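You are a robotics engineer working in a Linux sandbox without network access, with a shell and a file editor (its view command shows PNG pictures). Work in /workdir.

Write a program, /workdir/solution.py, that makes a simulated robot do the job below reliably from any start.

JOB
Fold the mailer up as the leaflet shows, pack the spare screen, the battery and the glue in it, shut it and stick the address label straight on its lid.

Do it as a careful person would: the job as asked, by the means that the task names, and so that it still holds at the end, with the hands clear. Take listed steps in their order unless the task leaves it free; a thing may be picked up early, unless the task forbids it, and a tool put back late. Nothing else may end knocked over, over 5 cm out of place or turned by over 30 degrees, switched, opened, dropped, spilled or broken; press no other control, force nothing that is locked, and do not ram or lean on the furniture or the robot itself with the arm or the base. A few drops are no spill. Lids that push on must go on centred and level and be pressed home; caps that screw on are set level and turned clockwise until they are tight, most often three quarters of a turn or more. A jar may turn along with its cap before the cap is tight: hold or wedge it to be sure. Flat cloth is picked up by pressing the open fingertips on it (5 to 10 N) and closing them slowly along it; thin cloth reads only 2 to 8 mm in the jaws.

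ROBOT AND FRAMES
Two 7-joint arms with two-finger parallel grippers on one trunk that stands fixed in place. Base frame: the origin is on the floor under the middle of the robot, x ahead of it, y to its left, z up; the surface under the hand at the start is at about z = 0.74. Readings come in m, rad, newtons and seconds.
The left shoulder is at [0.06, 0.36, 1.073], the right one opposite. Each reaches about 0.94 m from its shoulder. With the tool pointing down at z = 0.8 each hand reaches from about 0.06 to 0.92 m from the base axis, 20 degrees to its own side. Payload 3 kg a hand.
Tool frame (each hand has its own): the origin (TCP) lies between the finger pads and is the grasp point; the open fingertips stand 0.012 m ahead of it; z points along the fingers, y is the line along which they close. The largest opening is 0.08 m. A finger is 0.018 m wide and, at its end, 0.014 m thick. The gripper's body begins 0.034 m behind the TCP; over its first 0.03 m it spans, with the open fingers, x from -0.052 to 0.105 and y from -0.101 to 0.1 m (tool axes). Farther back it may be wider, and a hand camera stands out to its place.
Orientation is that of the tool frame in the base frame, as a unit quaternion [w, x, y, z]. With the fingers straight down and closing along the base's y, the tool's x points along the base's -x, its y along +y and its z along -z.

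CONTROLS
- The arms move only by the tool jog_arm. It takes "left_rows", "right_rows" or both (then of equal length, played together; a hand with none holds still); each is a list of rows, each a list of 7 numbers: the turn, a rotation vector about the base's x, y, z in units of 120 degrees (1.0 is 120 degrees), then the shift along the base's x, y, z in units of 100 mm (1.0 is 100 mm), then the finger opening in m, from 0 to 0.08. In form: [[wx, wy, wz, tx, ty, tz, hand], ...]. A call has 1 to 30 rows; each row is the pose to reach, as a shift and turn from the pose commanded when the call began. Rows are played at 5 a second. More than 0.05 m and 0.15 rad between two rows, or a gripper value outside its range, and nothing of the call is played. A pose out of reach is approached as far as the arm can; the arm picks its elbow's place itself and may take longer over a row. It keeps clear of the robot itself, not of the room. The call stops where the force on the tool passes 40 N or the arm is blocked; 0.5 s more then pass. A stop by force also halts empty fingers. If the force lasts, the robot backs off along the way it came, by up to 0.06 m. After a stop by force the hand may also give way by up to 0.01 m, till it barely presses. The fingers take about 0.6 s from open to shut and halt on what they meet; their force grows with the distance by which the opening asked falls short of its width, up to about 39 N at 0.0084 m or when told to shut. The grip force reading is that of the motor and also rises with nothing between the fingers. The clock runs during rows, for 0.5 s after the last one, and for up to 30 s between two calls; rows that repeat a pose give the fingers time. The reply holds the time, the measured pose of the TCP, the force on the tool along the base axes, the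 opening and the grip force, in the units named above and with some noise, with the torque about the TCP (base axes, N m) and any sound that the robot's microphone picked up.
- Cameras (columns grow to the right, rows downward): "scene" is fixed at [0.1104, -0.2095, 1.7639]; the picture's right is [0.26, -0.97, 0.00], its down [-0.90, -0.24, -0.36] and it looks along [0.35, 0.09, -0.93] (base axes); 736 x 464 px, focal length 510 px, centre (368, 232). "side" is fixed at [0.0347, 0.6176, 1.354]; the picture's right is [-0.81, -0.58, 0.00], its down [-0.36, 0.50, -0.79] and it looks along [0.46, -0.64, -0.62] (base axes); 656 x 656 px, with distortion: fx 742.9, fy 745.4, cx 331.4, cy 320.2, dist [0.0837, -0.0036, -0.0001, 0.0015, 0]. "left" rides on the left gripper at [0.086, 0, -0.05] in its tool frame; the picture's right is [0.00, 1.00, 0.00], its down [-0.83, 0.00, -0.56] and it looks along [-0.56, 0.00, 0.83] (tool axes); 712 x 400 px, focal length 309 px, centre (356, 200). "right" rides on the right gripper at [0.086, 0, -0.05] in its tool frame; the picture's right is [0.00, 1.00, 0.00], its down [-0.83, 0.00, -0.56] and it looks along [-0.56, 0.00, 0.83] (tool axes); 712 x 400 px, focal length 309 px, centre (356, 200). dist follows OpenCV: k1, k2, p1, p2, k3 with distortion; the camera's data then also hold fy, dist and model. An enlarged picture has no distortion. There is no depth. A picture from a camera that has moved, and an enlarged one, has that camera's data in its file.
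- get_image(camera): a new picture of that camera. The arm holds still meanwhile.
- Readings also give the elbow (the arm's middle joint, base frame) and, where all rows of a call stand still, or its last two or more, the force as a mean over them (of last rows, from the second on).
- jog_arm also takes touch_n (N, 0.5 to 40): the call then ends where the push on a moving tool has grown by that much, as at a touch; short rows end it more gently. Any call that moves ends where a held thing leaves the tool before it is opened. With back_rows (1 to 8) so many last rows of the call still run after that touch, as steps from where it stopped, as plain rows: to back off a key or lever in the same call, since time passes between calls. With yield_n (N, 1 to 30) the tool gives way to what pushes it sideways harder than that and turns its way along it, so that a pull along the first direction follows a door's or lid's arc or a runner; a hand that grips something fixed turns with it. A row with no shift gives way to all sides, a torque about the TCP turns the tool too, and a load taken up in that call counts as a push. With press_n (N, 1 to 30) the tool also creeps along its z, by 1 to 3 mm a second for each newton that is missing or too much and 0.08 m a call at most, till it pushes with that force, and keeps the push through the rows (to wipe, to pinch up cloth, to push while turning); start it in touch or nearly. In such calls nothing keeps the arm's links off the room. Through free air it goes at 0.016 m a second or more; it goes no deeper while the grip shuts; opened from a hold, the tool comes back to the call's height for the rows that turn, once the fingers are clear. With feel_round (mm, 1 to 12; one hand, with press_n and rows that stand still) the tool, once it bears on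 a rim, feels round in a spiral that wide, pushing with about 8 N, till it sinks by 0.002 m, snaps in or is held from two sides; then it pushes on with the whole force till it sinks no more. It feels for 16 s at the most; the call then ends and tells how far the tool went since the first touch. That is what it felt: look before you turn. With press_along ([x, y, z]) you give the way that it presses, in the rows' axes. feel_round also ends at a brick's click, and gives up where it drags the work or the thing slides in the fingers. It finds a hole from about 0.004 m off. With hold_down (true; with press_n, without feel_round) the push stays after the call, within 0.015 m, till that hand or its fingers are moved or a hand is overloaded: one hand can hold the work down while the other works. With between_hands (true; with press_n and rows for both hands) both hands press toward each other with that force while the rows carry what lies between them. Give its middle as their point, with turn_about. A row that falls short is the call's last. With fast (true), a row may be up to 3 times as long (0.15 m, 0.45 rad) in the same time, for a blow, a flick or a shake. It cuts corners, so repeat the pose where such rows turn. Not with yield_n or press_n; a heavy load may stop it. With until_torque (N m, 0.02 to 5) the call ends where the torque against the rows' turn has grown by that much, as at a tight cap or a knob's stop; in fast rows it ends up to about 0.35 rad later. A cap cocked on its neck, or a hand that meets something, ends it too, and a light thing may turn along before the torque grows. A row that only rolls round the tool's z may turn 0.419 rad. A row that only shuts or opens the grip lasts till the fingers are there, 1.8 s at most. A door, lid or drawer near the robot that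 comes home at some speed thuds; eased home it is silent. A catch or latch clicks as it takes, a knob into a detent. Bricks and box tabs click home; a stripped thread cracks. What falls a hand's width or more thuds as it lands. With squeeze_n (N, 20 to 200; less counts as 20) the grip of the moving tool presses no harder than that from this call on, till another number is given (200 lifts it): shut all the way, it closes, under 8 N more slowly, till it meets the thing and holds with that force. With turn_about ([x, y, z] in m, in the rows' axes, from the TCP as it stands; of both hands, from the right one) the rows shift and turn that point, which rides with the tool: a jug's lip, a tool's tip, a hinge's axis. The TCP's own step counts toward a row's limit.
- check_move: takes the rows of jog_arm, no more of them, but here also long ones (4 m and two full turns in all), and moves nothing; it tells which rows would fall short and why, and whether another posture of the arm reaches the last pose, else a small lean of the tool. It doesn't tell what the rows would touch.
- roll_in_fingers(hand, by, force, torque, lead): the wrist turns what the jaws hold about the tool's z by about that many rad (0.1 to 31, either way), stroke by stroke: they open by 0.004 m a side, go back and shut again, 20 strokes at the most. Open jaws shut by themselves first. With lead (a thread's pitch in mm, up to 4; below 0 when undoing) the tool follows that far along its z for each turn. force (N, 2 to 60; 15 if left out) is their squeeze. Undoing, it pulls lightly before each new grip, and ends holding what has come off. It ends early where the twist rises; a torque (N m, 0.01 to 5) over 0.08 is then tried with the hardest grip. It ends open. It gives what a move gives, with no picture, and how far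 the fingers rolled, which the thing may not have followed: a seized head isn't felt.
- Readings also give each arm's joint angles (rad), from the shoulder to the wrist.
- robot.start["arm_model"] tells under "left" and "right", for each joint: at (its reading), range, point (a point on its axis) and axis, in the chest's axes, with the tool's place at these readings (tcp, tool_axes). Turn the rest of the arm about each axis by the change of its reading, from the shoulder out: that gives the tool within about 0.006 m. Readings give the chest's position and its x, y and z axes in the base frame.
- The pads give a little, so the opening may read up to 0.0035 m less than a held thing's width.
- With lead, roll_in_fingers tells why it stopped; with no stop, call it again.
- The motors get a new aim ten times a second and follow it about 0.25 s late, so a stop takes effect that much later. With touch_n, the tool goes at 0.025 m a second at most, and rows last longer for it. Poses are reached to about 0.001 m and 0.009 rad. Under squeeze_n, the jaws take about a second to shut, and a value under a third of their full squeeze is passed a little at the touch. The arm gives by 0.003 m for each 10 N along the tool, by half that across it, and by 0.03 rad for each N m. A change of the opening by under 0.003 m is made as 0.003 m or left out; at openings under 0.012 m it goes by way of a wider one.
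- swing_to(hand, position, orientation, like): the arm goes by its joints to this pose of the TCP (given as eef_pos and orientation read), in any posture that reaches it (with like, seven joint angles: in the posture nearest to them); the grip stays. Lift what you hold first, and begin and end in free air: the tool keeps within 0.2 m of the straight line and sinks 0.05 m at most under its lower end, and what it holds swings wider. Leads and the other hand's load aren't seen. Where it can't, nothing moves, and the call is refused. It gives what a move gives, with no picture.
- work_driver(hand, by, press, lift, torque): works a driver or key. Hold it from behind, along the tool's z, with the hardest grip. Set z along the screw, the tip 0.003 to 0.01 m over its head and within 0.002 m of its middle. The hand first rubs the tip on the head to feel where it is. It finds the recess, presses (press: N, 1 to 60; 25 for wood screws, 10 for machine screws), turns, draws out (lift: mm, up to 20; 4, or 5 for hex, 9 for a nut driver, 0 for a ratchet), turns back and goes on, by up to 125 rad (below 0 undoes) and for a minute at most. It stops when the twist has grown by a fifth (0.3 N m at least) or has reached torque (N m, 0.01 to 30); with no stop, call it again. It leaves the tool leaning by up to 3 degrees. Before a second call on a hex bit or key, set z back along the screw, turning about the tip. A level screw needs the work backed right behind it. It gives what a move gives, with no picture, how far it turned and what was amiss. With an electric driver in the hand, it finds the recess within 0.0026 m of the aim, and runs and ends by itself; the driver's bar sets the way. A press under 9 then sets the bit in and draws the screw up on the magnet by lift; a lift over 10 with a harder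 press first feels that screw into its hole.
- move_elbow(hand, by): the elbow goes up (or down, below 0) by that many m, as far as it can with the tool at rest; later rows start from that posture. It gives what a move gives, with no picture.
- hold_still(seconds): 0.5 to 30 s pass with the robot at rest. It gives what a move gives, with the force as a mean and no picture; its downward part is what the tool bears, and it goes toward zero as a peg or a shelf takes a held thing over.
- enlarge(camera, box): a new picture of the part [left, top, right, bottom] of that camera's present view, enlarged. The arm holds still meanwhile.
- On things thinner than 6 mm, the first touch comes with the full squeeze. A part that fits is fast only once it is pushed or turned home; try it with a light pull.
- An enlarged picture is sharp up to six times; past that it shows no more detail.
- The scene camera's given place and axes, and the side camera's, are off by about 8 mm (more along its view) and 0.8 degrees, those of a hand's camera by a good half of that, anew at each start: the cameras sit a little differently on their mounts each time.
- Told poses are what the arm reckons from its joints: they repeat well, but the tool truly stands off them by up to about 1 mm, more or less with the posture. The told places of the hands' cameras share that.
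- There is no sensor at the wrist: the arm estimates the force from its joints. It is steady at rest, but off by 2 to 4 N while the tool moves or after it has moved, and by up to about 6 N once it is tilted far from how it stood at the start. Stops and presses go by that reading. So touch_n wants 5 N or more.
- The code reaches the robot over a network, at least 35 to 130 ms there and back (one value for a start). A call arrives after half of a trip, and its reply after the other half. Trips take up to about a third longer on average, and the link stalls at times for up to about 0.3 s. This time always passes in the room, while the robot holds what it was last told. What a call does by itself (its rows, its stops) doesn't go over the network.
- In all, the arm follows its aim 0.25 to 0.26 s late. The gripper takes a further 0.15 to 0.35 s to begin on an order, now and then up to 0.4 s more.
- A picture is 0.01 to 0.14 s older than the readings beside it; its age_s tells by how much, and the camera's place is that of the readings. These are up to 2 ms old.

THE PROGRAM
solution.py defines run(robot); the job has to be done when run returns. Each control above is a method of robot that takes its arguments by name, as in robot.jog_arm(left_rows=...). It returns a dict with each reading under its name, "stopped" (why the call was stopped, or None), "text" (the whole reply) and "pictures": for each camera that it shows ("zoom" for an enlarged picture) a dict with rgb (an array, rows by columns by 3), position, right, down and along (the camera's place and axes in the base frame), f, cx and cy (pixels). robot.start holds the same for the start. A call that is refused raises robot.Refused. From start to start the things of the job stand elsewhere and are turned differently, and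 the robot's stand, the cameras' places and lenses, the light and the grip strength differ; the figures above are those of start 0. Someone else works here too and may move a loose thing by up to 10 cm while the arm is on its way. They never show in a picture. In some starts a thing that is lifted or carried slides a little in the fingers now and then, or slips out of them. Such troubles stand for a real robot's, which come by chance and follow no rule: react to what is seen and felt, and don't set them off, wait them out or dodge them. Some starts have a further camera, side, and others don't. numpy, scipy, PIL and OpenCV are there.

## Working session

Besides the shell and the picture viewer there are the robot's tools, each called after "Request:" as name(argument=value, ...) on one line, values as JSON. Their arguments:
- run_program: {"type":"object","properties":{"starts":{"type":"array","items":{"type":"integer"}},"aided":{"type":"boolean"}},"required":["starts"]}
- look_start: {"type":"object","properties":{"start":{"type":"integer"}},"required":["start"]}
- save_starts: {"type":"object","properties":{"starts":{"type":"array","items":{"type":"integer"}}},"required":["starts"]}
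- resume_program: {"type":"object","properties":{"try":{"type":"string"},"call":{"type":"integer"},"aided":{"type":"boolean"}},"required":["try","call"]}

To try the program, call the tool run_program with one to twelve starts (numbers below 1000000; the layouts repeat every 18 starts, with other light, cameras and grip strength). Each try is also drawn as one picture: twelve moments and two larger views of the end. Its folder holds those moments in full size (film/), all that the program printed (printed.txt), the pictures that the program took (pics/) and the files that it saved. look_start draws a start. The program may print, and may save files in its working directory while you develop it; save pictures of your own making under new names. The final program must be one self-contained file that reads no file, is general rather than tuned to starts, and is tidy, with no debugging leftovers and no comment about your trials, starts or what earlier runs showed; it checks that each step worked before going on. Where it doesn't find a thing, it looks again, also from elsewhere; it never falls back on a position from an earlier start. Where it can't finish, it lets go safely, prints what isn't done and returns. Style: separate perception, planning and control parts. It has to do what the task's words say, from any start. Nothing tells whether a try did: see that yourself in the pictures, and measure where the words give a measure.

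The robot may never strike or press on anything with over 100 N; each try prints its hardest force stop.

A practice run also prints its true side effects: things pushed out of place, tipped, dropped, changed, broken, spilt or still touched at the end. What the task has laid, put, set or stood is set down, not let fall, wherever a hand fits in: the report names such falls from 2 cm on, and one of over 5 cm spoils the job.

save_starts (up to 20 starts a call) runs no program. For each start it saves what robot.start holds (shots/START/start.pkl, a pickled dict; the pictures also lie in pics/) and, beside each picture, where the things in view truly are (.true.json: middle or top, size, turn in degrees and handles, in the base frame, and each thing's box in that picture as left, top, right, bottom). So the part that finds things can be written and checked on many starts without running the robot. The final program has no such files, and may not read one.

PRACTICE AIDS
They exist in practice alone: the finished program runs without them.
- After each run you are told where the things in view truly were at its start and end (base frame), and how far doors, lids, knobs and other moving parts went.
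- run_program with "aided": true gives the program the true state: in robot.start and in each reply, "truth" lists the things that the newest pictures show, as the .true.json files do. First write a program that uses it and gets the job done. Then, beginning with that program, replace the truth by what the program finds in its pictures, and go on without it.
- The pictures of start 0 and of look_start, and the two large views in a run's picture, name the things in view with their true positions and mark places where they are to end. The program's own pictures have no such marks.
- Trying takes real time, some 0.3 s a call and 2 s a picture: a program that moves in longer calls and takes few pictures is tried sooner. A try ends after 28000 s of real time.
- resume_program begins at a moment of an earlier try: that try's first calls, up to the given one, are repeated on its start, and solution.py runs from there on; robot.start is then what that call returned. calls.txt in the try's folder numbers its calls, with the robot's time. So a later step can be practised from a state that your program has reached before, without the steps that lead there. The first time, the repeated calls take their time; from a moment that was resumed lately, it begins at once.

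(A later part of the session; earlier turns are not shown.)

View /workdir/runs/248_start144/film.png

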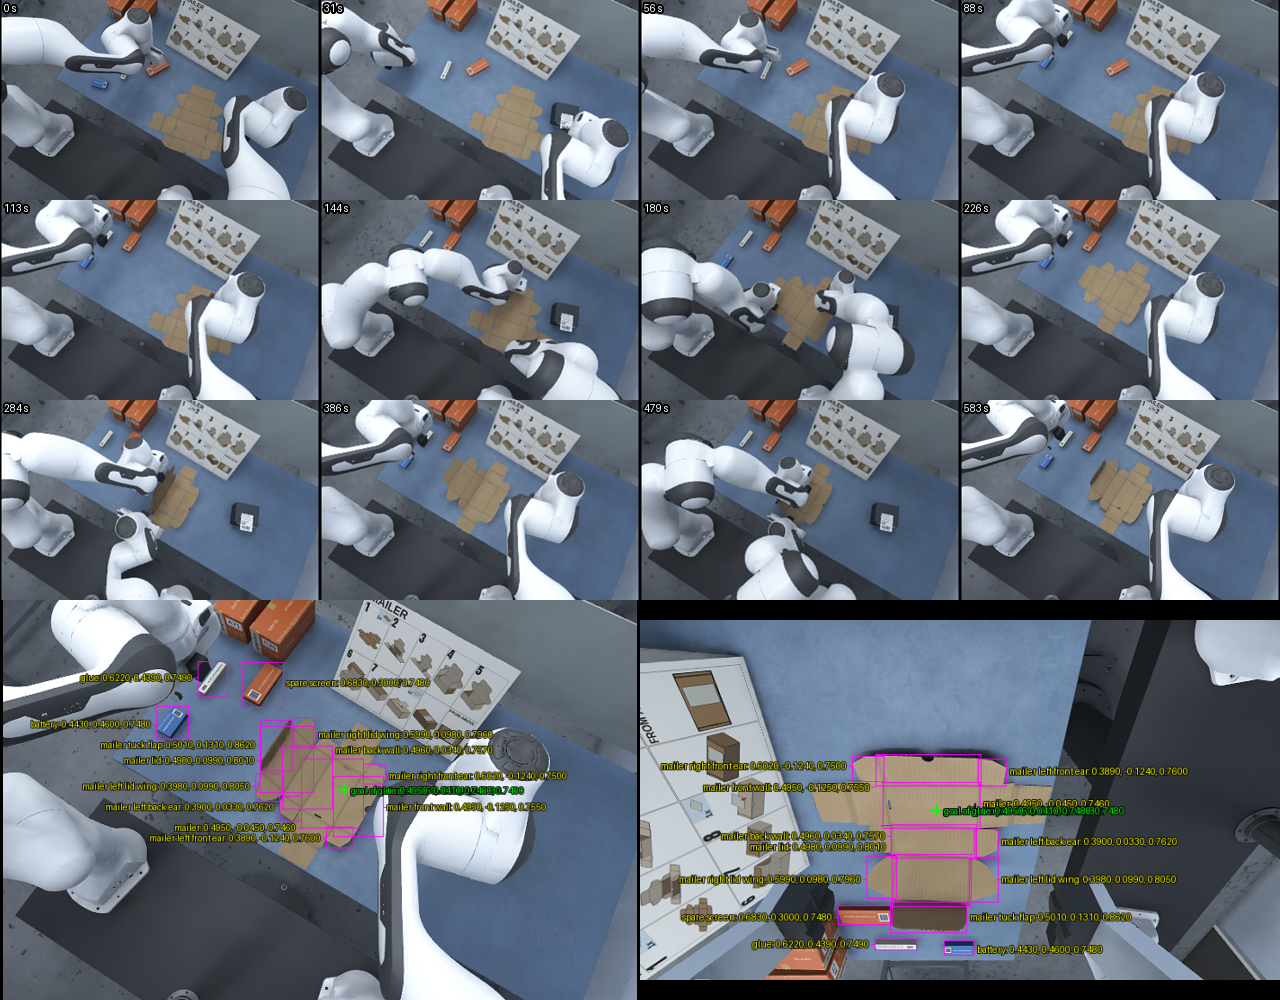

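```bash
cd /workdir; cat src/f_job.py
```

```text
# ======================================================================================================
# Control: the job
# ======================================================================================================

CREASE_TIME = 15
HOVER = 150
TRIES = 6

# place is where the mailer has to be for the step, done judges by the last look, and needs are the steps that every
# try of it rests on.
Step = namedtuple('Step', 'name place done action needs', defaults=[()])


class Job:
    def __init__(self, robot):
        self.rig = Rig(robot)
        self.cameras = {hand: Camera() for hand in HANDS}
        self.mailer = self.label = self.table = self.crosswise = self.square = None
        self.items, self.views, self.unsure, self.busy = {}, [], [], []
        self.lid_home = self.label_pressed = False

    # ---- Looking

    def view(self, hand):
        return View(self.rig.picture(hand), self.cameras[hand], self.rig.measured(hand))

    def travel(self, **poses):
        """Brings the hands straight up, then to the poses."""
        rig = self.rig
        rig.move(**{hand: [rig.aim[hand].moved(EZ * max(0, min(pose.tip[2], 260) - rig.aim[hand].tip[2])), pose]
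                    for hand, pose in poses.items()})

    def go_home(self, *hands):
        """The arms' postures drift as they work, so every step begins from the same one."""
        rig = self.rig
        with contextlib.suppress(Trouble):
            self.travel(**{hand: rig.aim[hand].moved(EZ * max(0, 280 - rig.aim[hand].tip[2])).opened(80)
                           for hand in hands})
        astray = [hand for hand in hands if not rig.swing(hand, home_pose(hand), HOME_POSTURE)]
        for hand in astray[::-1] + astray:
            rig.push(hand, home_pose(hand))
            rig.swing(hand, home_pose(hand), HOME_POSTURE)

    def look_from(self, poses):
        self.travel(**poses)
        return [self.view(hand) for hand in poses]

    def look(self):
        """Finds the mailer again, with the angles of the creases that have been worked since the last look."""
        self.go_home(*HANDS)
        for shift in ((0, 0, 0), (-50, 0, 60), (50, 0, 60)):
            self.views = []
            for ahead in (-110, 110):
                poses = {hand: look_pose(hand, self.mailer, ahead * SIGN[hand]).moved(vec(*shift)) for hand in HANDS}
                self.views += self.look_from(poses)
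            mailer = (track(self.mailer, self.views, self.unsure)
                      or track(self.mailer, self.views, surprises(self.mailer) + self.unsure))
            if mailer is not None:
                self.mailer, self.unsure = mailer, []
                self.travel(**{hand: home_pose(hand) for hand in HANDS})
                return
        raise Trouble('the mailer is not to be seen')

    def expect(self, name, angle, low, high):
        """Notes how a crease should stand after the step at hand, and the span in which it is to be looked for."""
        self.expect_one_of([{name: angle}] + [{name: other} for other in range(low, high + 1, 5)])

    def expect_one_of(self, options):
        self.mailer = self.mailer.but(options[0])
        self.unsure.append(options)

    def survey(self):
        """Finds everything, and learns from the blank how the cameras sit on the hands."""
        views = []
        for shift in (0, 80, -60):
            views += self.look_from({hand: survey_pose(hand, shift) for hand in HANDS})
            blank = find_blank(views)
            if blank is None:
                continue
            views += self.look_from({hand: look_pose(hand, blank) for hand in HANDS})
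            self.mailer, share = refine(blank, views, dict(x=20, y=20, yaw=5), cameras=list(self.cameras.values()))
            left_views = [view for view in views if view.camera is self.cameras['left']]
            self.items = {name: find_item(name, left_views) for name in ITEM_SIZES}
            self.label = find_label(views)
            if share > 0.6 and None not in (self.label, *self.items.values()):
                self.table = Table(views, [self.mailer, *self.items.values()], Thing(FEEDER, self.label))
                self.crosswise, self.square = work_places(self.table)
                return
        raise Trouble('not all of the things are to be seen')

    # ---- Making room

    def make_room(self):
        """Sets aside the items that lie where the blank or the hands will go."""
        self.busy = [self.crosswise, self.square]
        for start, place in ((self.mailer, self.crosswise), (self.mailer.but(self.crosswise), self.square)):
            shape = start if place is self.crosswise else Thing(area((-230, 230, -70, 110)), start)
            self.busy += map(shape.at, plan_route(shape, place, self.table))
        chart = self.table.distance_from(self.busy)
        for _ in range(8):
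            in_the_way = [name for name, item in self.items.items() if self.table.read(chart, item.outline()) < 12]
            if not in_the_way:
                return
            first = max(in_the_way, key=lambda name: (bool(self.grasp(name, [0])), self.items[name]['y']))
            self.attempt(self.set_aside, first)
            self.find_items()
        raise Trouble('the items could not be moved out of the way')

    def set_aside(self, name):
        place = plan_parking(self.items[name], STOWAGE[name].offset, self.others(name), self.busy, self.table)
        with self.holding(name, ANY_OFFSET) as grasp:
            release = plan_grasp(place, [grasp.offset], self.others(name), self.table, [grasp.pitch])
            self.set_down(name, place, release or grasp)

    # ---- Handling the items

    def others(self, name):
        return [item for other, item in self.items.items() if other != name]

    def grasp(self, name, offsets):
        return plan_grasp(self.items[name], offsets, self.others(name), self.table)

    def update(self, name, seen):
        """Notes where an item is seen. Returns how far it has moved."""
        item = self.items[name]
        self.items[name] = seen.but({'yaw': item['yaw'] + wrap(seen['yaw'] - item['yaw'], 180)})
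        return offset_from(self.items[name], item)

    def find_items(self):
        """Finds the items again, near where they were. Only when three views have not shown that, anywhere."""
        self.go_home(*HANDS)
        missing, views = set(self.items), []
        for shift in (0, 80, -60):
            views += self.look_from({'left': survey_pose('left', shift)})
            for name in sorted(missing):
                seen = find_item(name, views, self.table, self.items[name])
                if seen is None and len(views) == 3:
                    seen = find_item(name, views, self.table)
                if seen is not None:
                    self.update(name, seen)
                    missing.remove(name)
            if not missing:
                return
        raise Trouble(f'the {missing.pop()} is not to be seen')

    def lies_within(self, name, distance):
        """Looks from where the hand is whether an item still lies about where it did."""
        seen = find_item(name, [self.view('left')], self.table, self.items[name], least=0.4)
        return seen is not None and self.update(name, seen) < distance

    def holds(self, name):
        return -6 < self.rig.measured('left').opening - ITEM_SIZES[name][1] < 3

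    def drag_clear(self, name, offset):
        rig = self.rig
        press, shift = plan_drag(self.items[name], offset, self.others(name), self.mailer, self.table)
        rig.go('left', press.moved(HOVER * EZ))
        if rig.feel('left', press.moved(8 * EZ)) < 3:
            rig.push('left', press, press, press.moved(shift), step=3)
            self.items[name] = self.items[name].moved(rig.aim['left'].tip - press.tip)
            rig.go('left', rig.aim['left'].moved(20 * EZ))

    def close_on(self, name, grasp):
        """Comes down on an item in stages, looking at each, for someone may move it. Returns whether it is held."""
        rig, opening = self.rig, min(80, ITEM_SIZES[name][1] + 24)
        for lift, distance in ((HOVER, 30), (70, 15)):
            if rig.push('left', grasp.pose(self.items[name], lift, 80)) > 3 or not self.lies_within(name, distance):
                return False
        if rig.feel('left', *[grasp.pose(self.items[name], lift, opening) for lift in (22, 0)]) > 3:
            return False
        rig.set_jaws('left', 0, squeeze_n=20)
        if not self.holds(name):
            rig.set_jaws('left', opening)
            return False
        return True

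    def take(self, name, offsets):
        """Takes hold of an item, after drawing it out from where the hand does not fit. Returns the grasp."""
        for least_room in (-10, -10, -10, 10, 10, -10):
            grasp = self.grasp(name, offsets)
            self.go_home('left')
            if grasp is None or hand_room(self.table, grasp.pose(self.items[name], 0, 0)) < least_room:
                self.drag_clear(name, offsets[0])
            elif self.close_on(name, grasp):
                return grasp
            self.find_items()
        raise Trouble(f'the {name} could not be picked up')

    @contextlib.contextmanager
    def holding(self, name, offsets):
        """Picks an item up. If something goes wrong while it is still in the hand, it is put back."""
        grasp = self.take(name, offsets)
        place = self.items[name]
        try:
            self.carry(name, grasp.pose(place, 28, 0))
            yield grasp
        except Trouble:
            if self.holds(name) and self.rig.aim['left'].opening < ITEM_SIZES[name][1]:
                height = max(115, self.rig.aim['left'].tip[2])
                self.carry(name, *[pose.moved(EZ * (height - pose.tip[2])).opened(0)
                                   for pose in (self.rig.aim['left'], grasp.pose(place, 0, 0))])
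                self.set_down(name, place, grasp)
            raise

    def carry(self, name, *poses):
        try:
            self.rig.go('left', *poses, carrying=True)
            if not self.holds(name):
                raise Trouble(f'the {name} has slipped')
        finally:
            self.items[name] = self.items[name].but(dict(zip('xy', self.rig.aim['left'].tip)))

    def set_down(self, name, place, grasp):
        self.carry(name, grasp.pose(place, 28, 0))
        self.rig.feel('left', grasp.pose(place, 0.5, 0), carrying=True)
        self.items[name] = place
        self.let_go(ITEM_SIZES[name][1] + 12)
        self.rig.go('left', grasp.pose(place, HOVER, 80))

    def let_go(self, opening):
        self.rig.set_jaws('left', opening)
        self.rig.wait(0.5)
        self.rig.go('left', self.rig.aim['left'].moved(30 * EZ))

    # ---- Moving the mailer

    def bring_to(self, place):
        """Leaves the mailer where it is if that is near enough; else brings it well within that."""
        slack = 25 if self.sides_locked() else np.clip(self.table.room(place.outline()), 12, 25)
        stuck = False
        for tolerance in [slack] + [12] * 6 + [25] * 5:
            before = self.mailer
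            if offset_from(before, place) < tolerance:
                return
            carry = self.carry_by_tuck if before['back'] > 50 else partial(self.carry_by_corners, shove=stuck)
            self.attempt(carry, place)
            self.look()
            stuck = not stuck and offset_from(self.mailer, before) < 3
        raise Trouble('the mailer could not be brought to its place')

    def carry_by_corners(self, place, shove):
        plan = None if shove else plan_corner_grip(plan_route(self.mailer, place, self.table), self.table)
        grip, route = plan or plan_shove(self.mailer, place, self.table)

        def move(frame, *levels, **options):
            poses = {hand: [kept_from_shoulder(hand, corner_pose(frame, *grip[hand], *level), 311) for level in levels]
                     for hand in grip}
            self.rig.move(**poses, **options)

        move(route[0], (120, 8))
        move(route[0], (12, 8), touch_n=12)
        move(route[0], (4, 7), (1.8, 5), (1.8, 0.7), step=3)
        for frame in route[1:]:
            move(frame, (1.8, 0.7), step=16, touch_n=14)
            self.mailer = self.mailer.at(frame)
        move(route[-1], (2, 4), (20, 6), (100, 6))

    def carry_by_tuck(self, place):
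        rig, hand = self.rig, 'left' if self.mailer['y'] > 220 else 'right'
        route = plan_route(self.mailer, place, self.table)
        plans = [Side(self.mailer.at(frame), hand) for frame in route]
        rig.go(OTHER[hand], home_pose(OTHER[hand]).moved(-150 * OUTWARD[hand]))
        rig.go(hand, plans[0].tuck_grip(60, 80), plans[0].tuck_grip(60))
        rig.go(hand, plans[0].tuck_grip(0), squeeze_n=200)
        rig.go(hand, *[plan.tuck_grip(0) for plan in plans], step=16)
        self.mailer = self.mailer.at(route[-1])
        rig.go(hand, plans[-1].tuck_grip(60))
        rig.go(hand, plans[-1].tuck_grip(60, 80))

    # ---- Front and back walls

    def crease_front(self):
        """Lifts the front wall off the table by friction, pushing on its edge against the other hand."""
        rig, plan = self.rig, EndWalls(self.mailer)
        rig.move(left=[plan.back_stop(276, 130), plan.back_stop(276, 5)],
                 right=[plan.front(-125, 130, 20), plan.front(-123, 8)])
        rig.move(left=[plan.back_stop(275, 0.3), plan.back_stop(265, 0.3)], right=[plan.front(-120, 0)], step=2)
        rig.go('right', plan.front(-101, -0.3), step=3)
        self.expect('front', 15, 0, 60)
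        rig.go('right', *[plan.front_lift(angle, 12 - angle / 14) for angle in range(4, 49, 4)])
        rig.go('right', *[plan.front_lift(*at) for at in plan.EASING_OFF], plan.front(-125, 20, 10), step=20)
        rig.move(left=[plan.back_stop(275, 40)], right=[plan.front(-128, 60, 10)])

    def crease_tuck(self):
        rig, plan = self.rig, EndWalls(self.mailer)
        rig.move(left=[plan.back(285, 130, 15), plan.back(278, 8)],
                 right=[plan.front_stop(-125, 130), plan.front_stop(-119, 6)])
        rig.go('right', plan.front_stop(-111, 4), step=3)
        rig.go('left', plan.back(274, 0.5), plan.back(264, 0), plan.back(251, -2), step=3)
        self.expect('tuck', 15, 0, 60)
        self.expect('front', self.mailer['front'], 0, 60)
        rig.go('left', *[plan.tuck_lift(angle, 16.5 - angle / 9) for angle in range(4, 49, 4)])
        rig.go('left', *[plan.tuck_lift(*at) for at in plan.EASING_OFF], plan.back(280, 20, 10), step=20)
        rig.move(left=[plan.back(280, 60, 10)], right=[plan.front_stop(-125, 40)])

    def press_wall_down(self, hand, wall, pose_at):
        """Card springs back by two fifths, so a wall that is to stand upright is pressed nearly flat."""
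        self.expect(wall, 90, 0, 90)
        self.expect_one_of([{f'{side} {wall} ear': -angle for side in HANDS} for angle in (20, 40, 0)])
        for angle, seconds in ((148, 3), (155, CREASE_TIME)):
            self.rig.go(hand, pose_at(angle), step=2)
            self.rig.wait(seconds)
< truncated lines 305-486 >
...lan: [plan.claw(*at) for at in (plan.BACKING, *plan.BACKING_OFF)], step=16)

    # ---- Lid

    @contextlib.contextmanager
    def wall_held(self, hand):
        """Straddles a side wall and rests the palm on its rim."""
        rig, plan = self.rig, Side(self.mailer, hand)
        rig.go(hand, plan.shift(plan.pinch(200, 24), 60, -20, 0), plan.pinch(110, 24), plan.pinch(30, 24))
        rig.go(hand, plan.pinch(16.5, 18), plan.pinch(16.5, 9), step=4)
        yield
        rig.go(hand, plan.pinch(16.5, 24), plan.pinch(30, 24), plan.pinch(120, 24))

    @contextlib.contextmanager
    def rim_held(self, hand):
        """Rests the fingertips on a rim from outside, clear of a folded wing and of what is packed."""
        rig, plan = self.rig, Side(self.mailer, hand)
        rig.go(hand, plan.rim_hold(-70), plan.rim_hold(-10))
        rig.go(hand, plan.rim_hold(6), step=3)
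        yield
        rig.go(hand, plan.rim_hold(-70))

    def fold_tuck(self):
        """Bends the lid back out of the way, and the tuck flap forward against it."""
        rig, plan = self.rig, Side(self.mailer, 'left')
        lid, tuck = self.mailer['lid'], self.mailer['tuck']

        def grip(angle, opening, lift=0):
            return plan.tuck_grip(opening, lift, 38, back=90, lid=angle, tuck=max(tuck, -angle))

        with self.rim_held('right') if self.mailer['right wing'] > 60 else self.wall_held('right'):
            rig.go('left', grip(lid, 60, 70), grip(lid, 60))
            rig.go('left', grip(lid, 0), squeeze_n=200)
            self.expect_one_of([{'lid': -angle, 'tuck': max(angle - 3, tuck)} for angle in (64, *range(0, 81, 5))])
            rig.go('left', *[grip(angle, 0) for angle in np.linspace(lid, -105, 25)])
            rig.wait(CREASE_TIME)
            rig.go('left', *[grip(angle, 0) for angle in range(-100, -64, 5)])
            rig.go('left', grip(-65, 60))
            rig.go('left', grip(-65, 60, 70))

    def lid_out_of_the_way(self):
        return self.mailer['tuck'] > 45 and self.mailer['lid'] < -52

    def fold_wing(self, hand):
        rig, plan = self.rig, Side(self.mailer, hand)
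        under = plan.wing_push(-15)
        with self.wall_held(OTHER[hand]):
            rig.go(hand, plan.shift(under, 50, -10, 100), plan.shift(under, 40, 0, 0), under)
            self.expect(hand + ' wing', 90, 0, 110)
            self.expect('lid', self.mailer['lid'], -70, 0)
            rig.go(hand, *map(plan.wing_push, np.linspace(0, 150, 20)))
            rig.wait(CREASE_TIME)
            rig.go(hand, *map(plan.wing_push, range(140, 59, -10)), plan.shift(plan.wing_push(60), 60, 0, 60))

    def swing_lid_over(self, start, tuck):
        """Keeps the tuck flap turned in on the way, till it is down behind the front wall."""
        rig, frame = self.rig, self.mailer.frame
        behind = lid_swing(frame, start, tuck, 20)
        rig.go('left', frame.shift(behind, -150, 0, 80), frame.shift(behind, 0, 0, 50), behind)
        lids, tucks = (-63, -45, -20, 0, 25, 45, 53, 60), (61, 80, 90, 95, 105, 115, 118, 115)
        over = [lid_swing(frame, lid, np.interp(lid, lids, tucks)) for lid in np.linspace(start, 60, 36)[1:]]
        down = [over_box(frame, -5, y, z, 50) for y, z in ((-15, 85), (-18, 76), (-20, 70), (-20, 67))]
        rig.go('left', *over, *down, step=5, exact=True)
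        rig.wait(CREASE_TIME)
        rig.go('left', over_box(frame, -5, -22, 80, 50), over_box(frame, -5, -22, 125, 50), step=10)

    def shut_lid(self):
        rig, frame, before = self.rig, self.mailer.frame, self.mailer
        with self.rim_held('right'):
            self.expect_one_of([{'lid': lid, 'tuck': 178 - lid} for lid in range(90, 62, -4)] + LID_AJAR)
            if before['lid'] < 62:
                self.swing_lid_over(min(before['lid'], 50), before['tuck'])
            rig.go('left', over_box(frame, -5, -26, 125, 0))
            rig.go('left', over_box(frame, -5, -26, 95, 0), over_box(frame, -5, -26, 70, 0), step=5)
            rig.go('left', over_box(frame, -5, -26, 62.5, 0), step=2)
            self.lid_home = rig.measured('left').tip[2] < LID_TOP + 3
            rig.wait(CREASE_TIME)
            rig.go('left', over_box(frame, -5, -26, 120, 0))

    def lid_shut(self):
        return self.lid_home and self.mailer['lid'] > 82

    def tuck_ready(self):
        """Whether the tuck flap is inside the mailer, or bent enough to go in."""
        return self.mailer['tuck'] > (45 if self.mailer['lid'] < 62 else 160 - self.mailer['lid'])

    def raise_lid(self):
        """A tuck flap that has missed its way in is pressed flat. The lid has to go up again for that to be mended."""
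        rig, before = self.rig, self.mailer
        way = [lid_lift(before.frame, lid, min(before['tuck'], 20)) for lid in np.linspace(before['lid'], -45, 25)]
        ahead = before.frame.shift(way[0], 0, -25, 0)
        with self.rim_held('right'):
            rig.go('left', ahead.moved(90 * EZ), ahead)
            self.expect_one_of(LID_AJAR)
            rig.go('left', *way, step=8)
            rig.wait(CREASE_TIME)
            rig.go('left', *way[:12:-1], way[13].moved(50 * EZ))

    # ---- Packing

    def pack(self, name):
        frame, offset = self.mailer.frame, STOWAGE[name].offset
        self.items = {other: item for other, item in self.items.items() if STOWAGE[other].floor >= STOWAGE[name].floor}
        self.find_items()
        with self.holding(name, [offset]):
            self.carry(name, over_box(frame, -260, 0, 50, 0), over_box(frame, -230, 0, 115, 0),
                       over_box(frame, -offset, 0, 115, 0), stow_pose(frame, name, 0, 45))
            if self.rig.feel('left', stow_pose(frame, name, 0), carrying=True) > 16:
                raise Trouble(f'the {name} does not go into the mailer')
            self.let_go(ITEM_SIZES[name][1] + 3)
        self.rig.go('left', over_box(frame, -offset, 0, 135, 80), over_box(frame, -220, 0, 135, 80))

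    def packed(self, name):
        inside = Thing(block(*ITEM_SIZES[name]), dict(z=STOWAGE[name].floor)).at(self.mailer.frame)
        return filling(inside, self.views, ITEM_COLOURS[name]) > 0.3

    # ---- Label

    def locate_label(self):
        for shift in (0, 80, -60):
            views = self.look_from({hand: survey_pose(hand, shift) for hand in HANDS})
            label = find_label(views)
            if label is not None:
                over = WORLD.pose(label.frame.origin + 90 * OUTWARD['right'] + 230 * EZ, EZ, OUTWARD['right'], 80)
                self.label = find_label(views + self.look_from({'right': over})) or label
                return
        raise Trouble('the label is not to be seen on its feeder')

    def lean_over(self, pose):
        """Swings the right hand by way of its home to high over a pose in which it points away from the robot."""
        above = kept_from_shoulder('right', pose.moved((240 - pose.tip[2]) * EZ), 335)
        self.rig.swing('right', home_pose('right'), HOME_POSTURE)
        self.rig.swing('right', above, leaning_posture(pose))
        self.rig.go('right', above)

    def peel_label(self):
        """Bends the free end up, pinches it and peels the label off its feeder. Returns the hand's swivel."""
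        self.locate_label()
        self.go_home(*HANDS)
        rig, feeder = self.rig, self.label.frame
        swivel = plan_swivel(feeder, label_place(self.mailer).frame)
        pinch, peel = ([label_grip(feeder, swivel, *at) for at in way] for way in (LABEL_PINCH, LABEL_PEEL))
        self.lean_over(pinch[0])
        rig.go('right', pinch[0].moved(-35 * pinch[0].axes[:, 2]), pinch[0])
        for pose in pinch[1:]:
            rig.go('right', pose, pose, squeeze_n=200)
        rig.go('right', *peel, step=5)
        rig.push('right', kept_from_shoulder('right', peel[-1].moved(90 * EZ), 335))
        return swivel

    def watch_lid(self):
        """The label may drag the mailer along, so the left hand watches both. Returns the label's place and views."""
        views = [self.view('left')]
        self.mailer = refine(self.mailer, views, dict(x=15, y=15, yaw=4), reaches=(14, 8, 4, 3))[0]
        return label_place(self.mailer), views

    def lay_label(self, swivel):
        """Lays the label's far end on the lid, and again if it lies askew. Returns the frame that was right for it."""
        rig, place = self.rig, label_place(self.mailer)
        frame = landing = place.frame
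        self.lean_over(label_grip(frame, swivel, *LABEL_LAYING[-1]))
        rig.go('left', Side(place, 'left').label_watch())
        for last in (False, False, False, True):
            place, _ = self.watch_lid()
            frame = corrected(frame, place.frame, landing)
            way = [label_grip(frame, swivel, *at) for at in LABEL_LAYING]
            rig.push('right', kept_from_shoulder('right', way[0], 320))
            rig.push('right', *way[1:], step=4)
            place, views = self.watch_lid()
            end = find_laid_label(LABEL_END, place.frame, LID_TOP + 1, views)
            if end is None:
                raise Trouble('the label is not in the hand')
            if last or offset_from(end, place) < 4:
                return frame
            rig.push('right', *way[-2:0:-1], step=6)
            landing = end.frame

    def stick_label(self):
        """The left hand presses the label's far end on while the right one lets go."""
        swivel = self.peel_label()
        frame = self.lay_label(swivel)
        rig, left = self.rig, Side(label_place(self.mailer), 'left')
        rig.go('left', left.shift(left.label_pin(130), 60, 50, 0), left.shift(left.label_pin(90), 0, 15, 0),
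               left.label_pin(76))
        rig.push('left', left.label_pin(62), step=3)
        rig.go('right', *[label_grip(frame, swivel, -22.5, 93, 8)] * 3)
        rig.go('right', label_grip(frame, swivel, -50, 93, 8), step=3)
        rig.go('right', frame.shift(label_grip(frame, swivel, -50, 110, 8), 130, 0, 0))
        rig.go('left', left.label_pin(76), left.shift(left.label_pin(110), 0, 10, 0))

    def press_label(self):
        rig, left = self.rig, Side(label_place(self.mailer), 'left')
        for y in (28, 0, -28):
            rig.go('left', left.label_press(0, y, 100))
            for x in (15, -15):
                rig.push('left', *[left.label_press(x, y, z) for z in (78, 68, 65, 62.5, 62.5, 62.5, 68, 78)])
        self.label_pressed = True

    def laid_label(self):
        return find_laid_label(LABEL, label_place(self.mailer).frame, LID_TOP, self.views)

    def labelled(self):
        return self.laid_label() is not None

    def label_fast(self):
        label = self.laid_label() if self.label_pressed else None
        if label is not None and offset_from(label, label_place(self.mailer)) > 12:
            raise Trouble('the label has stuck askew')
        return label is not None

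    # ---- The whole

    def withdraw(self):
        """Lets go, and draws the hands back along their fingers and up."""
        for hand in HANDS:
            with contextlib.suppress(Trouble):
                here = self.rig.aim[hand]
                here = here.opened(min(80, here.opening + 16))
                back = here.moved(-45 * here.axes[:, 2])
                self.rig.go(hand, here, here, back, back.moved(max(0, 160 - back.tip[2]) * EZ), step=15)

    def attempt(self, action, *details):
        try:
            action(*details)
        except Trouble as trouble:
            print('Drawing back, as', trouble)
            self.withdraw()

    def folded(self, least, *names):
        return lambda: all(self.mailer[name] > least for name in names)

    def wall_steps(self):
        crosswise, square = self.crosswise, self.square
        steps = [Step('crease the front wall', crosswise, self.folded(9, 'front'), self.crease_front),
                 Step('crease the tuck flap', crosswise, self.folded(9, 'tuck'), self.crease_tuck),
                 Step('stand the back wall up', crosswise, self.folded(75, 'back'), self.fold_back),
                 Step('stand the front wall up', crosswise, self.folded(75, 'front'), self.fold_front)]
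        for hand in HANDS:
            for ear, fold in ((hand + ' back ear', self.fold_back_ear), (hand + ' front ear', self.fold_front_ear)):
                steps.append(Step(f'turn the {ear} in', square, self.folded(60, ear), partial(fold, hand)))
        readying = [Step('set the front wall upright', square, self.folded(86, 'front'), self.straighten_front),
                    Step('set the back wall upright', square, self.back_upright, self.straighten_back),
                    Step('crease the inner walls', square, self.linings_clear, self.crease_linings)]
        return steps + [Step('lock the side walls', square, self.sides_locked, self.lock_sides, readying)]

    def steps(self):
        """The job, in the order of the leaflet."""
        square = self.square
        tuck = Step('fold the tuck flap', square, self.lid_out_of_the_way, self.fold_tuck)
        wings = [Step(f'fold the {hand} wing', square, self.folded(75, hand + ' wing'), partial(self.fold_wing, hand),
                      [tuck]) for hand in HANDS]
        packing = [Step(f'pack the {name}', square, partial(self.packed, name), partial(self.pack, name), [tuck])
                   for name in STOWAGE]
        raising = Step('raise the lid', None, lambda: self.mailer['lid'] < 15, self.raise_lid)
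        mending = Step('fold the tuck flap anew', None, self.tuck_ready, self.fold_tuck, [raising])
        return [*self.wall_steps(), tuck, *wings, *packing,
                Step('shut the lid', None, self.lid_shut, self.shut_lid, [mending]),
                Step('put the label on the lid', None, self.labelled, self.stick_label),
                Step('press the label on straight', None, self.label_fast, self.press_label)]

    def achieve(self, step):
        """Repeats a step till a look shows that it has worked."""
        for _ in range(TRIES):
            if step.done():
                return
            for need in step.needs:
                self.achieve(need)
            if step.place is not None:
                self.bring_to(step.place)
            self.attempt(step.action)
            self.look()
        if not step.done():
            raise Trouble(f'{TRIES} tries to {step.name} have failed')

    def run(self):
        """Returns the names of the steps that are not done."""
        pending = None
        try:
            self.survey()
            pending = self.steps()
            self.make_room()
            self.look()
            while pending:
                self.achieve(pending[0])
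                pending.pop(0)
        except Trouble as trouble:
            print('Giving up, as', trouble)
            self.withdraw()
        return ['the whole job'] if pending is None else [step.name for step in pending]


def run(robot):
    undone = Job(robot).run()
    print('Not done: ' + ', '.join(undone) if undone else 'The mailer is folded, packed, shut and labelled.')
```

```bash
cd /workdir; ls runs/248_start144; cat last.sh; cut -c1-400 runs/248_start144/log.txt 2>/dev/null | head -120
```

```text
calls.txt
film
film.png
log.txt
pics
printed.txt
solution.py
state125.pkl
state141.pkl
state157.pkl
state173.pkl
state192.pkl
state212.pkl
state228.pkl
state244.pkl
state266.pkl
state286.pkl
state7.pkl
state77.pkl
table.npz
truth125.pkl
truth141.pkl
truth157.pkl
truth173.pkl
truth192.pkl
truth212.pkl
truth228.pkl
truth244.pkl
truth266.pkl
truth286.pkl
truth77.pkl
#!/bin/bash
N=$(ls -d /workdir/runs/* | tail -1 | sed 's/_start.*//')
for R in ${N}_start*; do echo $R; cat $R/log.txt 2>/dev/null | sed "s/\. / /g; s/\.\]/]/g; s/  */ /g"; tail -${1:-8} $R/printed.txt; tail -1 $R/calls.txt | cut -c1-80; done
survey [-0.  0. -0.] [0. 2. 0.] [ 0.  1. -0.] [-0.  1.  0.] [ 1. -1. -0.] places (490, -30, 43) (470, 20, 40)
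#7 set_aside battery
#16 set_down battery
#27 set_aside glue
#36 set_down glue
#47 set_aside spare screen
#56 set_down spare screen
#77 look 383,-259,-79 s0.96 err -0,0,-0  |F3 lim(0.04, 'lq4#12')
#77 carry_by_corners
#125 look 490,-31,0 s0.96 err 0,1,0  |F4 lim(0.03, 'rq4#78')
#125 crease_front
#141 look 490,-34,0 s0.96 err -0,1,0 F=17(17) |F24
#141 crease_tuck
#157 look 490,-33,-0 s0.96 err -0,0,-0 F=17(17) T=17(15) |F26 lim(0.14, 'lq7#146')
#157 fold_back
  #161 STOP stopped in row 11 (left hand): the force on the tool passed its limit at 40 N (the readings are from after the stop); the commande
#161 withdraw
#173 look 492,-86,-0 s0.95 err 0,-0,-0 LID=-7(1) |F26
#173 carry_by_tuck
#192 look 490,-30,-0 s0.95 err -0,0,-0 B=69(64) LID=-9(1) |F2
#192 fold_back
#196 press_wall_down left back
#212 look 490,-29,-0 s0.95 err -0,1,-0 B=42(41) LID=-3(-1) Lbe=-1(0) Rbe=-0(0) |F26
#212 fold_back
  #216 STOP stopped in row 10 (left hand): the force on the tool passed its limit at 45 N (the readings are from after the stop); the commande
#216 withdraw
#228 look 493,-36,-0 s0.90 err 1,1,-0 tilt1 B=43(59) LID=19(1) T=17(49) |F27
#228 fold_back
  #232 STOP stopped in row 10 (left hand): the force on the tool passed its limit at 48 N (the readings are from after the stop); the commande
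#232 withdraw
#244 look 495,-46,-0 s0.92 err 1,0,-0 tilt1 B=48(58) LID=24(1) T=18(50) |F27
#244 fold_back
#248 press_wall_down left back
  #253 STOP stopped in row 16 (right hand): the force on the tool passed its limit at 56 N (the readings are from after the stop); the command
#266 look 495,-45,-0 s0.94 err 0,1,-0 tilt3 B=55(25) LID=-17(24) T=17(50) Low=0(-9) Liw=0(7) Lbe=-14(1) Rbe=-14(0) |F33
#266 fold_back
#270 press_wall_down left back
#286 look 495,-45,-0 s0.89 err 0,-0,-0 tilt3 B=41(20) LID=-10(24) T=17(50) Low=0(-10) Liw=0(7) Lbe=-3(1) Rbe=-7(0) |F28
#286 withdraw
```

```bash
cd /workdir; sed -n 296,400p src/f_job.py; grep -n "class EndWalls" -A95 src/d2_poses.py
```

```text
        rig.move(left=[plan.back(280, 60, 10)], right=[plan.front_stop(-125, 40)])

    def press_wall_down(self, hand, wall, pose_at):
        """Card springs back by two fifths, so a wall that is to stand upright is pressed nearly flat."""
        self.expect(wall, 90, 0, 90)
        self.expect_one_of([{f'{side} {wall} ear': -angle for side in HANDS} for angle in (20, 40, 0)])
        for angle, seconds in ((148, 3), (155, CREASE_TIME)):
            self.rig.go(hand, pose_at(angle), step=2)
            self.rig.wait(seconds)

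    def fold_back(self):
        """Swings the back wall over with the lid as the lever, then slides down the lid to press on the wall."""
        rig, plan = self.rig, EndWalls(self.mailer)
        start = self.mailer['back'] - 2
        outside = plan.frame.shift(plan.back_fold(start), 0, 15, 0)
        rig.move(left=[outside.moved(100 * EZ), outside.moved(12 * EZ)], right=[plan.hold(150), plan.hold(8)])
        rig.move(left=[outside], right=[plan.hold(-5)], step=3)
        self.expect('lid', 3, -10, 20)
        rig.go('left', *map(plan.back_fold, np.linspace(start, 118, 22)))
        rig.go('left', *[plan.back_press(128, radius) for radius in (150, 100, 55)], step=15)
        self.press_wall_down('left', 'back', plan.back_press)
        rig.go('left', *[plan.back_press(*at) for at in ((145,), (120,), (118, 100), (116, 150))],
               *map(plan.back_fold, (110, 95, 80)), step=20)
        rig.move(left=[plan.frame.shift(plan.back_fold(80), 0, 60, 40)], right=[plan.hold(60)])

    def fold_front(self):
        rig, plan = self.rig, EndWalls(self.mailer)
        start = min(self.mailer['front'], 85) - 3
        outside = plan.frame.shift(plan.front_fold(start), 0, -12, 0)
        rig.move(left=[plan.hold(260), plan.hold(8)], right=[outside.moved(100 * EZ), outside.moved(12 * EZ)])
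        rig.move(left=[plan.hold(-5)], right=[outside], step=3)
        rig.go('right', *map(plan.front_fold, np.linspace(start, 135, 22)))
        self.press_wall_down('right', 'front', plan.front_fold)
        rig.go('right', *map(plan.front_fold, range(155, 70, -10)))
        rig.move(left=[plan.hold(60)], right=[rig.aim['right'].moved(60 * EZ)])

    # ---- Ears

    def hold_down(self, hand):
        plan = Side(self.mailer, hand)
        self.rig.go(hand, plan.hold_flat(110), plan.hold_flat(8))
        self.rig.go(hand, plan.hold_flat(-4), step=3)

    def fold_front_ear(self, hand):
        rig, plan = self.rig, Side(self.mailer, hand)
        self.hold_down(OTHER[hand])
        ear = self.mailer[hand + ' front ear']
        start = np.clip(ear - 20, -55, 0) if ear > -55 else ear - 25
        ready = plan.front_ear(start)
        rig.go(hand, plan.shift(ready, 0, -20, 90), plan.shift(ready, 0, -19, 20), ready)
        self.expect(hand + ' front ear', 87, -90, 95)
        self.expect('front', 80, 70, 90)
        rig.go(hand, *map(plan.front_ear, np.linspace(start, 152, 20)), step=12)
        rig.wait(CREASE_TIME)
        rig.go(hand, *map(plan.front_ear, range(135, 59, -15)), plan.shift(plan.front_ear(60), 40, 0, 40), step=20)

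    def fold_back_ear(self, hand):
        """The wing leaves little room, so the ear is first bent half way and then swept in from the front."""
        rig, plan = self.rig, Side(self.mailer, hand)
        self.hold_down(OTHER[hand])
        start = min(self.mailer[hand + ' back ear'], 10) - 10
        behind = plan.back_ear(start)
        rig.go(hand, *[plan.shift(behind, *by) for by in ((70, 0, 130), (55, 0, 45), (30, 3, 3))], behind)
        self.expect(hand + ' back ear', 86, -40, 95)
        self.expect(hand + ' front ear', -29, -90, 95)
        self.expect('back', 80, 70, 90)
        rig.go(hand, *map(plan.back_ear, np.linspace(start, 64, 12)), step=12)
        rig.wait(12)
        sweep = [plan.back_ear_sweep(*point) for point in plan.BACK_EAR_SWEEP]
        rig.go(hand, *map(plan.back_ear, (50, 35, 20)), plan.shift(plan.back_ear(20), 40, 0, 20), step=20)
        rig.go(hand, plan.back_ear_sweep(175, 45, 45), sweep[0])
        rig.go(hand, *sweep[1:], step=12)
        rig.wait(CREASE_TIME)
        rig.go(hand, *sweep[-2:1:-1], plan.back_ear_sweep(150, 20, 60), plan.back_ear_sweep(190, 10, 120), step=20)

    def straighten_front(self):
        """A crease has some play, and folding the ears leaves the wall at the low end of it."""
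        rig, plan = self.rig, EndWalls(self.mailer)
        outside = plan.front_fold(self.mailer['front'] - 15)
        self.hold_down('left')
        rig.go('right', outside.moved(100 * EZ), outside)
        self.expect('front', 89, 70, 95)
        rig.go('right', *map(plan.front_fold, (85, 95, 95, 85)), outside, step=4)

    def straighten_back(self):
        """Nudges the tuck flap with the pad of one finger or the other."""
        rig, plan, start = self.rig, Side(self.mailer, 'left'), self.mailer['back']
        self.hold_down('right')
        rig.go('left', plan.tuck_grip(40, 70, 38), plan.tuck_grip(40, 0, 38))
        self.expect_back_wall()
        there = plan.tuck_grip(40, 0, 38, back=89)
        rig.go('left', plan.shift(there, 0, -18.5 * np.sign(89 - start), 0), step=3)
        rig.wait(1)
        rig.go('left', there, plan.tuck_grip(40, 70, 38, back=89), step=12)

    def expect_back_wall(self):
        self.expect_one_of([{'back': back, 'lid': lid} for back in (89, *range(55, 96, 5)) for lid in (3, -4, 10)])

    def back_upright(self):
        """Leaning out, it would put its ears in the way of the rims; leaning in, the wings in that of the linings."""
        return self.mailer['back'] > 86 and self.mailer.frame.local(self.mailer.spot('lid', 0, 138, CARD))[1] > 44.5

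    # ---- Side walls

    def both(self, poses, **options):
51:class EndWalls:
52-    """The front wall is worked by the right hand; the tuck flap, and the back wall by way of it, by the left."""
53-    # The angles and squeezes by which a lifted panel is let down again.
54-    EASING_OFF = ((45, 2), (33, -3), (20, -6))
55-
56-    def __init__(self, mailer):
57-        self.mailer, self.frame = mailer, mailer.frame.side('left')
58-
59-    def front(self, y, z, tilt=2.5):
60-        return jaw(self.frame, (22, y, z), tilt, 80, -EY, EX)
61-
62-    def back(self, y, z, tilt=2.5):
63-        return jaw(self.frame, (0, y, z), tilt, 80, EY, -EX)
64-
65-    def front_stop(self, y, z):
66-        return nose(self.frame, (0, y, z), -EY)
67-
68-    def back_stop(self, y, z):
69-        return nose(self.frame, (0, y, z), EY)
70-
71-    def hold(self, z):
72-        return Side(self.mailer, 'left').hold_flat(z)
73-
74-    @staticmethod
75-    def level(z):
76-        """The lean that keeps the idle finger just over the card while the working one is at height z."""
77-        return max(-10, np.degrees(np.arcsin((3.5 - z) / (80 if z < 3.5 else 93))))
78-
79-    def front_lift(self, angle, squeeze):
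80-        z = 0.5 + (64 - squeeze) * sin(angle)
81-        return self.front(-46 - (67 - squeeze) * cos(angle), z - 1, self.level(z))
82-
83-    def tuck_lift(self, angle, squeeze):
84-        z = 0.5 + (59 - squeeze) * sin(angle)
85-        return self.back(205.5 + (62 - squeeze) * cos(angle), z - 2.5, self.level(z))
86-
87-    def front_fold(self, angle):
88-        """Nearly upright while the wall is low, so as not to lift the mailer by it."""
89-        tilt = np.interp(angle, (70, 115), (8, 28))
90-        edge, slope = BLANK.but({'front': angle}).spot('front', 0, -113, 0), max(angle, 90 - tilt)
91-        return nose(self.frame, (0, edge[1] + 10 * cos(slope), max(5, edge[2] - 10 * sin(slope))), -EY, tilt)
92-
93-    def back_fold(self, angle):
94-        give = np.clip(0.8 * angle, 0, 8)
95-        angles = {'back': angle, 'lid': give, 'tuck': self.mailer['tuck'] + 0.35 * give}
96-        edge, slope = BLANK.but(angles).spot('tuck', 0, 267.5, 0), max(sum(angles.values()), 68)
97-        return nose(self.frame, (0, edge[1] - 12 * cos(slope), max(8, edge[2] - 12 * sin(slope))), EY, 22)
98-
99-    def back_press(self, angle, radius=55):
100-        """On the outer face of the back wall, or further out on the lid."""
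101-        return nose(self.frame, BLANK.but({'back': angle}).spot('back', 0, 49 + radius, 0), EY, 22)
102-
103-
104-class Side:
105-    """The poses in which a hand works on its own side of the mailer. x leads outward on that side."""
106-    BACK_EAR_SWEEP = ((140, 42, 30), (125, 30, 30), (112, 19, 31), (100, 13, 33),
107-                      (86, 12, 35), (73, 14, 37), (64, 19, 38), (54, 29, 38))
108-    # Ways of the fingers at a side wall, all at one y: x and z, the lean, the opening and the lean toward the robot.
109-    AHEAD_OF_WING = -16
110-    SCOOP_FROM_TABLE = ((228, 12, 8, 0), (215, 19, 15, 0), (205, 34, 26, 0), (193, 50, 38, 0))
111-    SCOOP_OVER = ((178, 64, 45, 0), (157, 76, 45, 25), (132, 86, 45, 50))
112-    WALL_UP = ((148, 43, 45, 50), (122, 44, 45, 50), (105, 46, 45, 50), (91, 48, 45, 48))
113-    LINING_DOWN = ((91, 47, 30, 43, 3), (90.5, 48, 15, 39, 6), (90.3, 50, 3, 36, 8))
114-    BACKING = (91, 50, 55, 50)
115-    BACKING_OFF = ((100, 45, 50, 80), (190, 35, 45, 80), (230, 120, 20, 80))
116-    # The wing's angle, and the place of the fingertips along the lid's x and z. It allows for the lid giving way.
117-    WING_STROKE = ((-15, 117, -31.4), (0, 117, -19.4), (10, 119.3, -2), (20, 119, 16), (30, 116.9, 31), (50, 110.1, 46),
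118-                   (70, 97.2, 51), (90, 82.7, 48), (110, 65.8, 42), (130, 53.8, 34.2), (150, 43.8, 24.6))
119-    # The ear's angle, the radius and height of a spot on it, the hand's lean toward the robot and the spot of its tips.
120-    FRONT_EAR_STROKE = ((-75, 30, 42, 0.33, FINGER, -8.5), (-55, 36, 19, 0.33, -FINGER, -8.5),
121-                        (15, 36, 19, 0.33, -FINGER, -8.5), (60, 36, 22, 0.33, -FINGER, -8.5),
122-                        (80, 34, 26, 0.3, -FINGER, -8.5), (105, 31, 32, 0.15, -FINGER, 8.5),
123-                        (150, 34, 32, 0, -FINGER, 8.5))
124-
125-    def __init__(self, mailer, hand):
126-        self.mailer, self.frame = mailer, mailer.frame.side(hand)
127-
128-    def shift(self, pose, *by):
129-        return self.frame.shift(pose, *by)
130-
131-    def hold_flat(self, z):
132-        """Over the lining of a side wall that still lies flat."""
133-        return nose(self.frame, (178, 0, z + 17 * sin(15)), EX, 15)
134-
135-    def on_ear(self, wall, angle, radius, height):
136-        """A point on the outer face of an ear."""
137-        shape = BLANK.but({wall: min(self.mailer[wall], 88), f'right {wall} ear': angle})
138-        return shape.spot(f'right {wall} ear', 85 + radius, (49 + height) * (1 if wall == 'back' else -1), 0)
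139-
140-    def front_ear(self, angle):
141-        radius, height, forward, *spot = interpolated(self.FRONT_EAR_STROKE, angle)
142-        return fingertip(self.frame, self.on_ear('front', angle, radius, height), vec(0.42, -forward, 1), -EY, 0, *spot)
143-
144-    def back_ear(self, angle):
145-        """Between the open jaws, for the hand's body to stay in front of the wing."""
146-        return fingertip(self.frame, self.on_ear('back', angle, 37, 22), vec(0.58, -0.1, 1), EX, 80, 40, -8.5)
```

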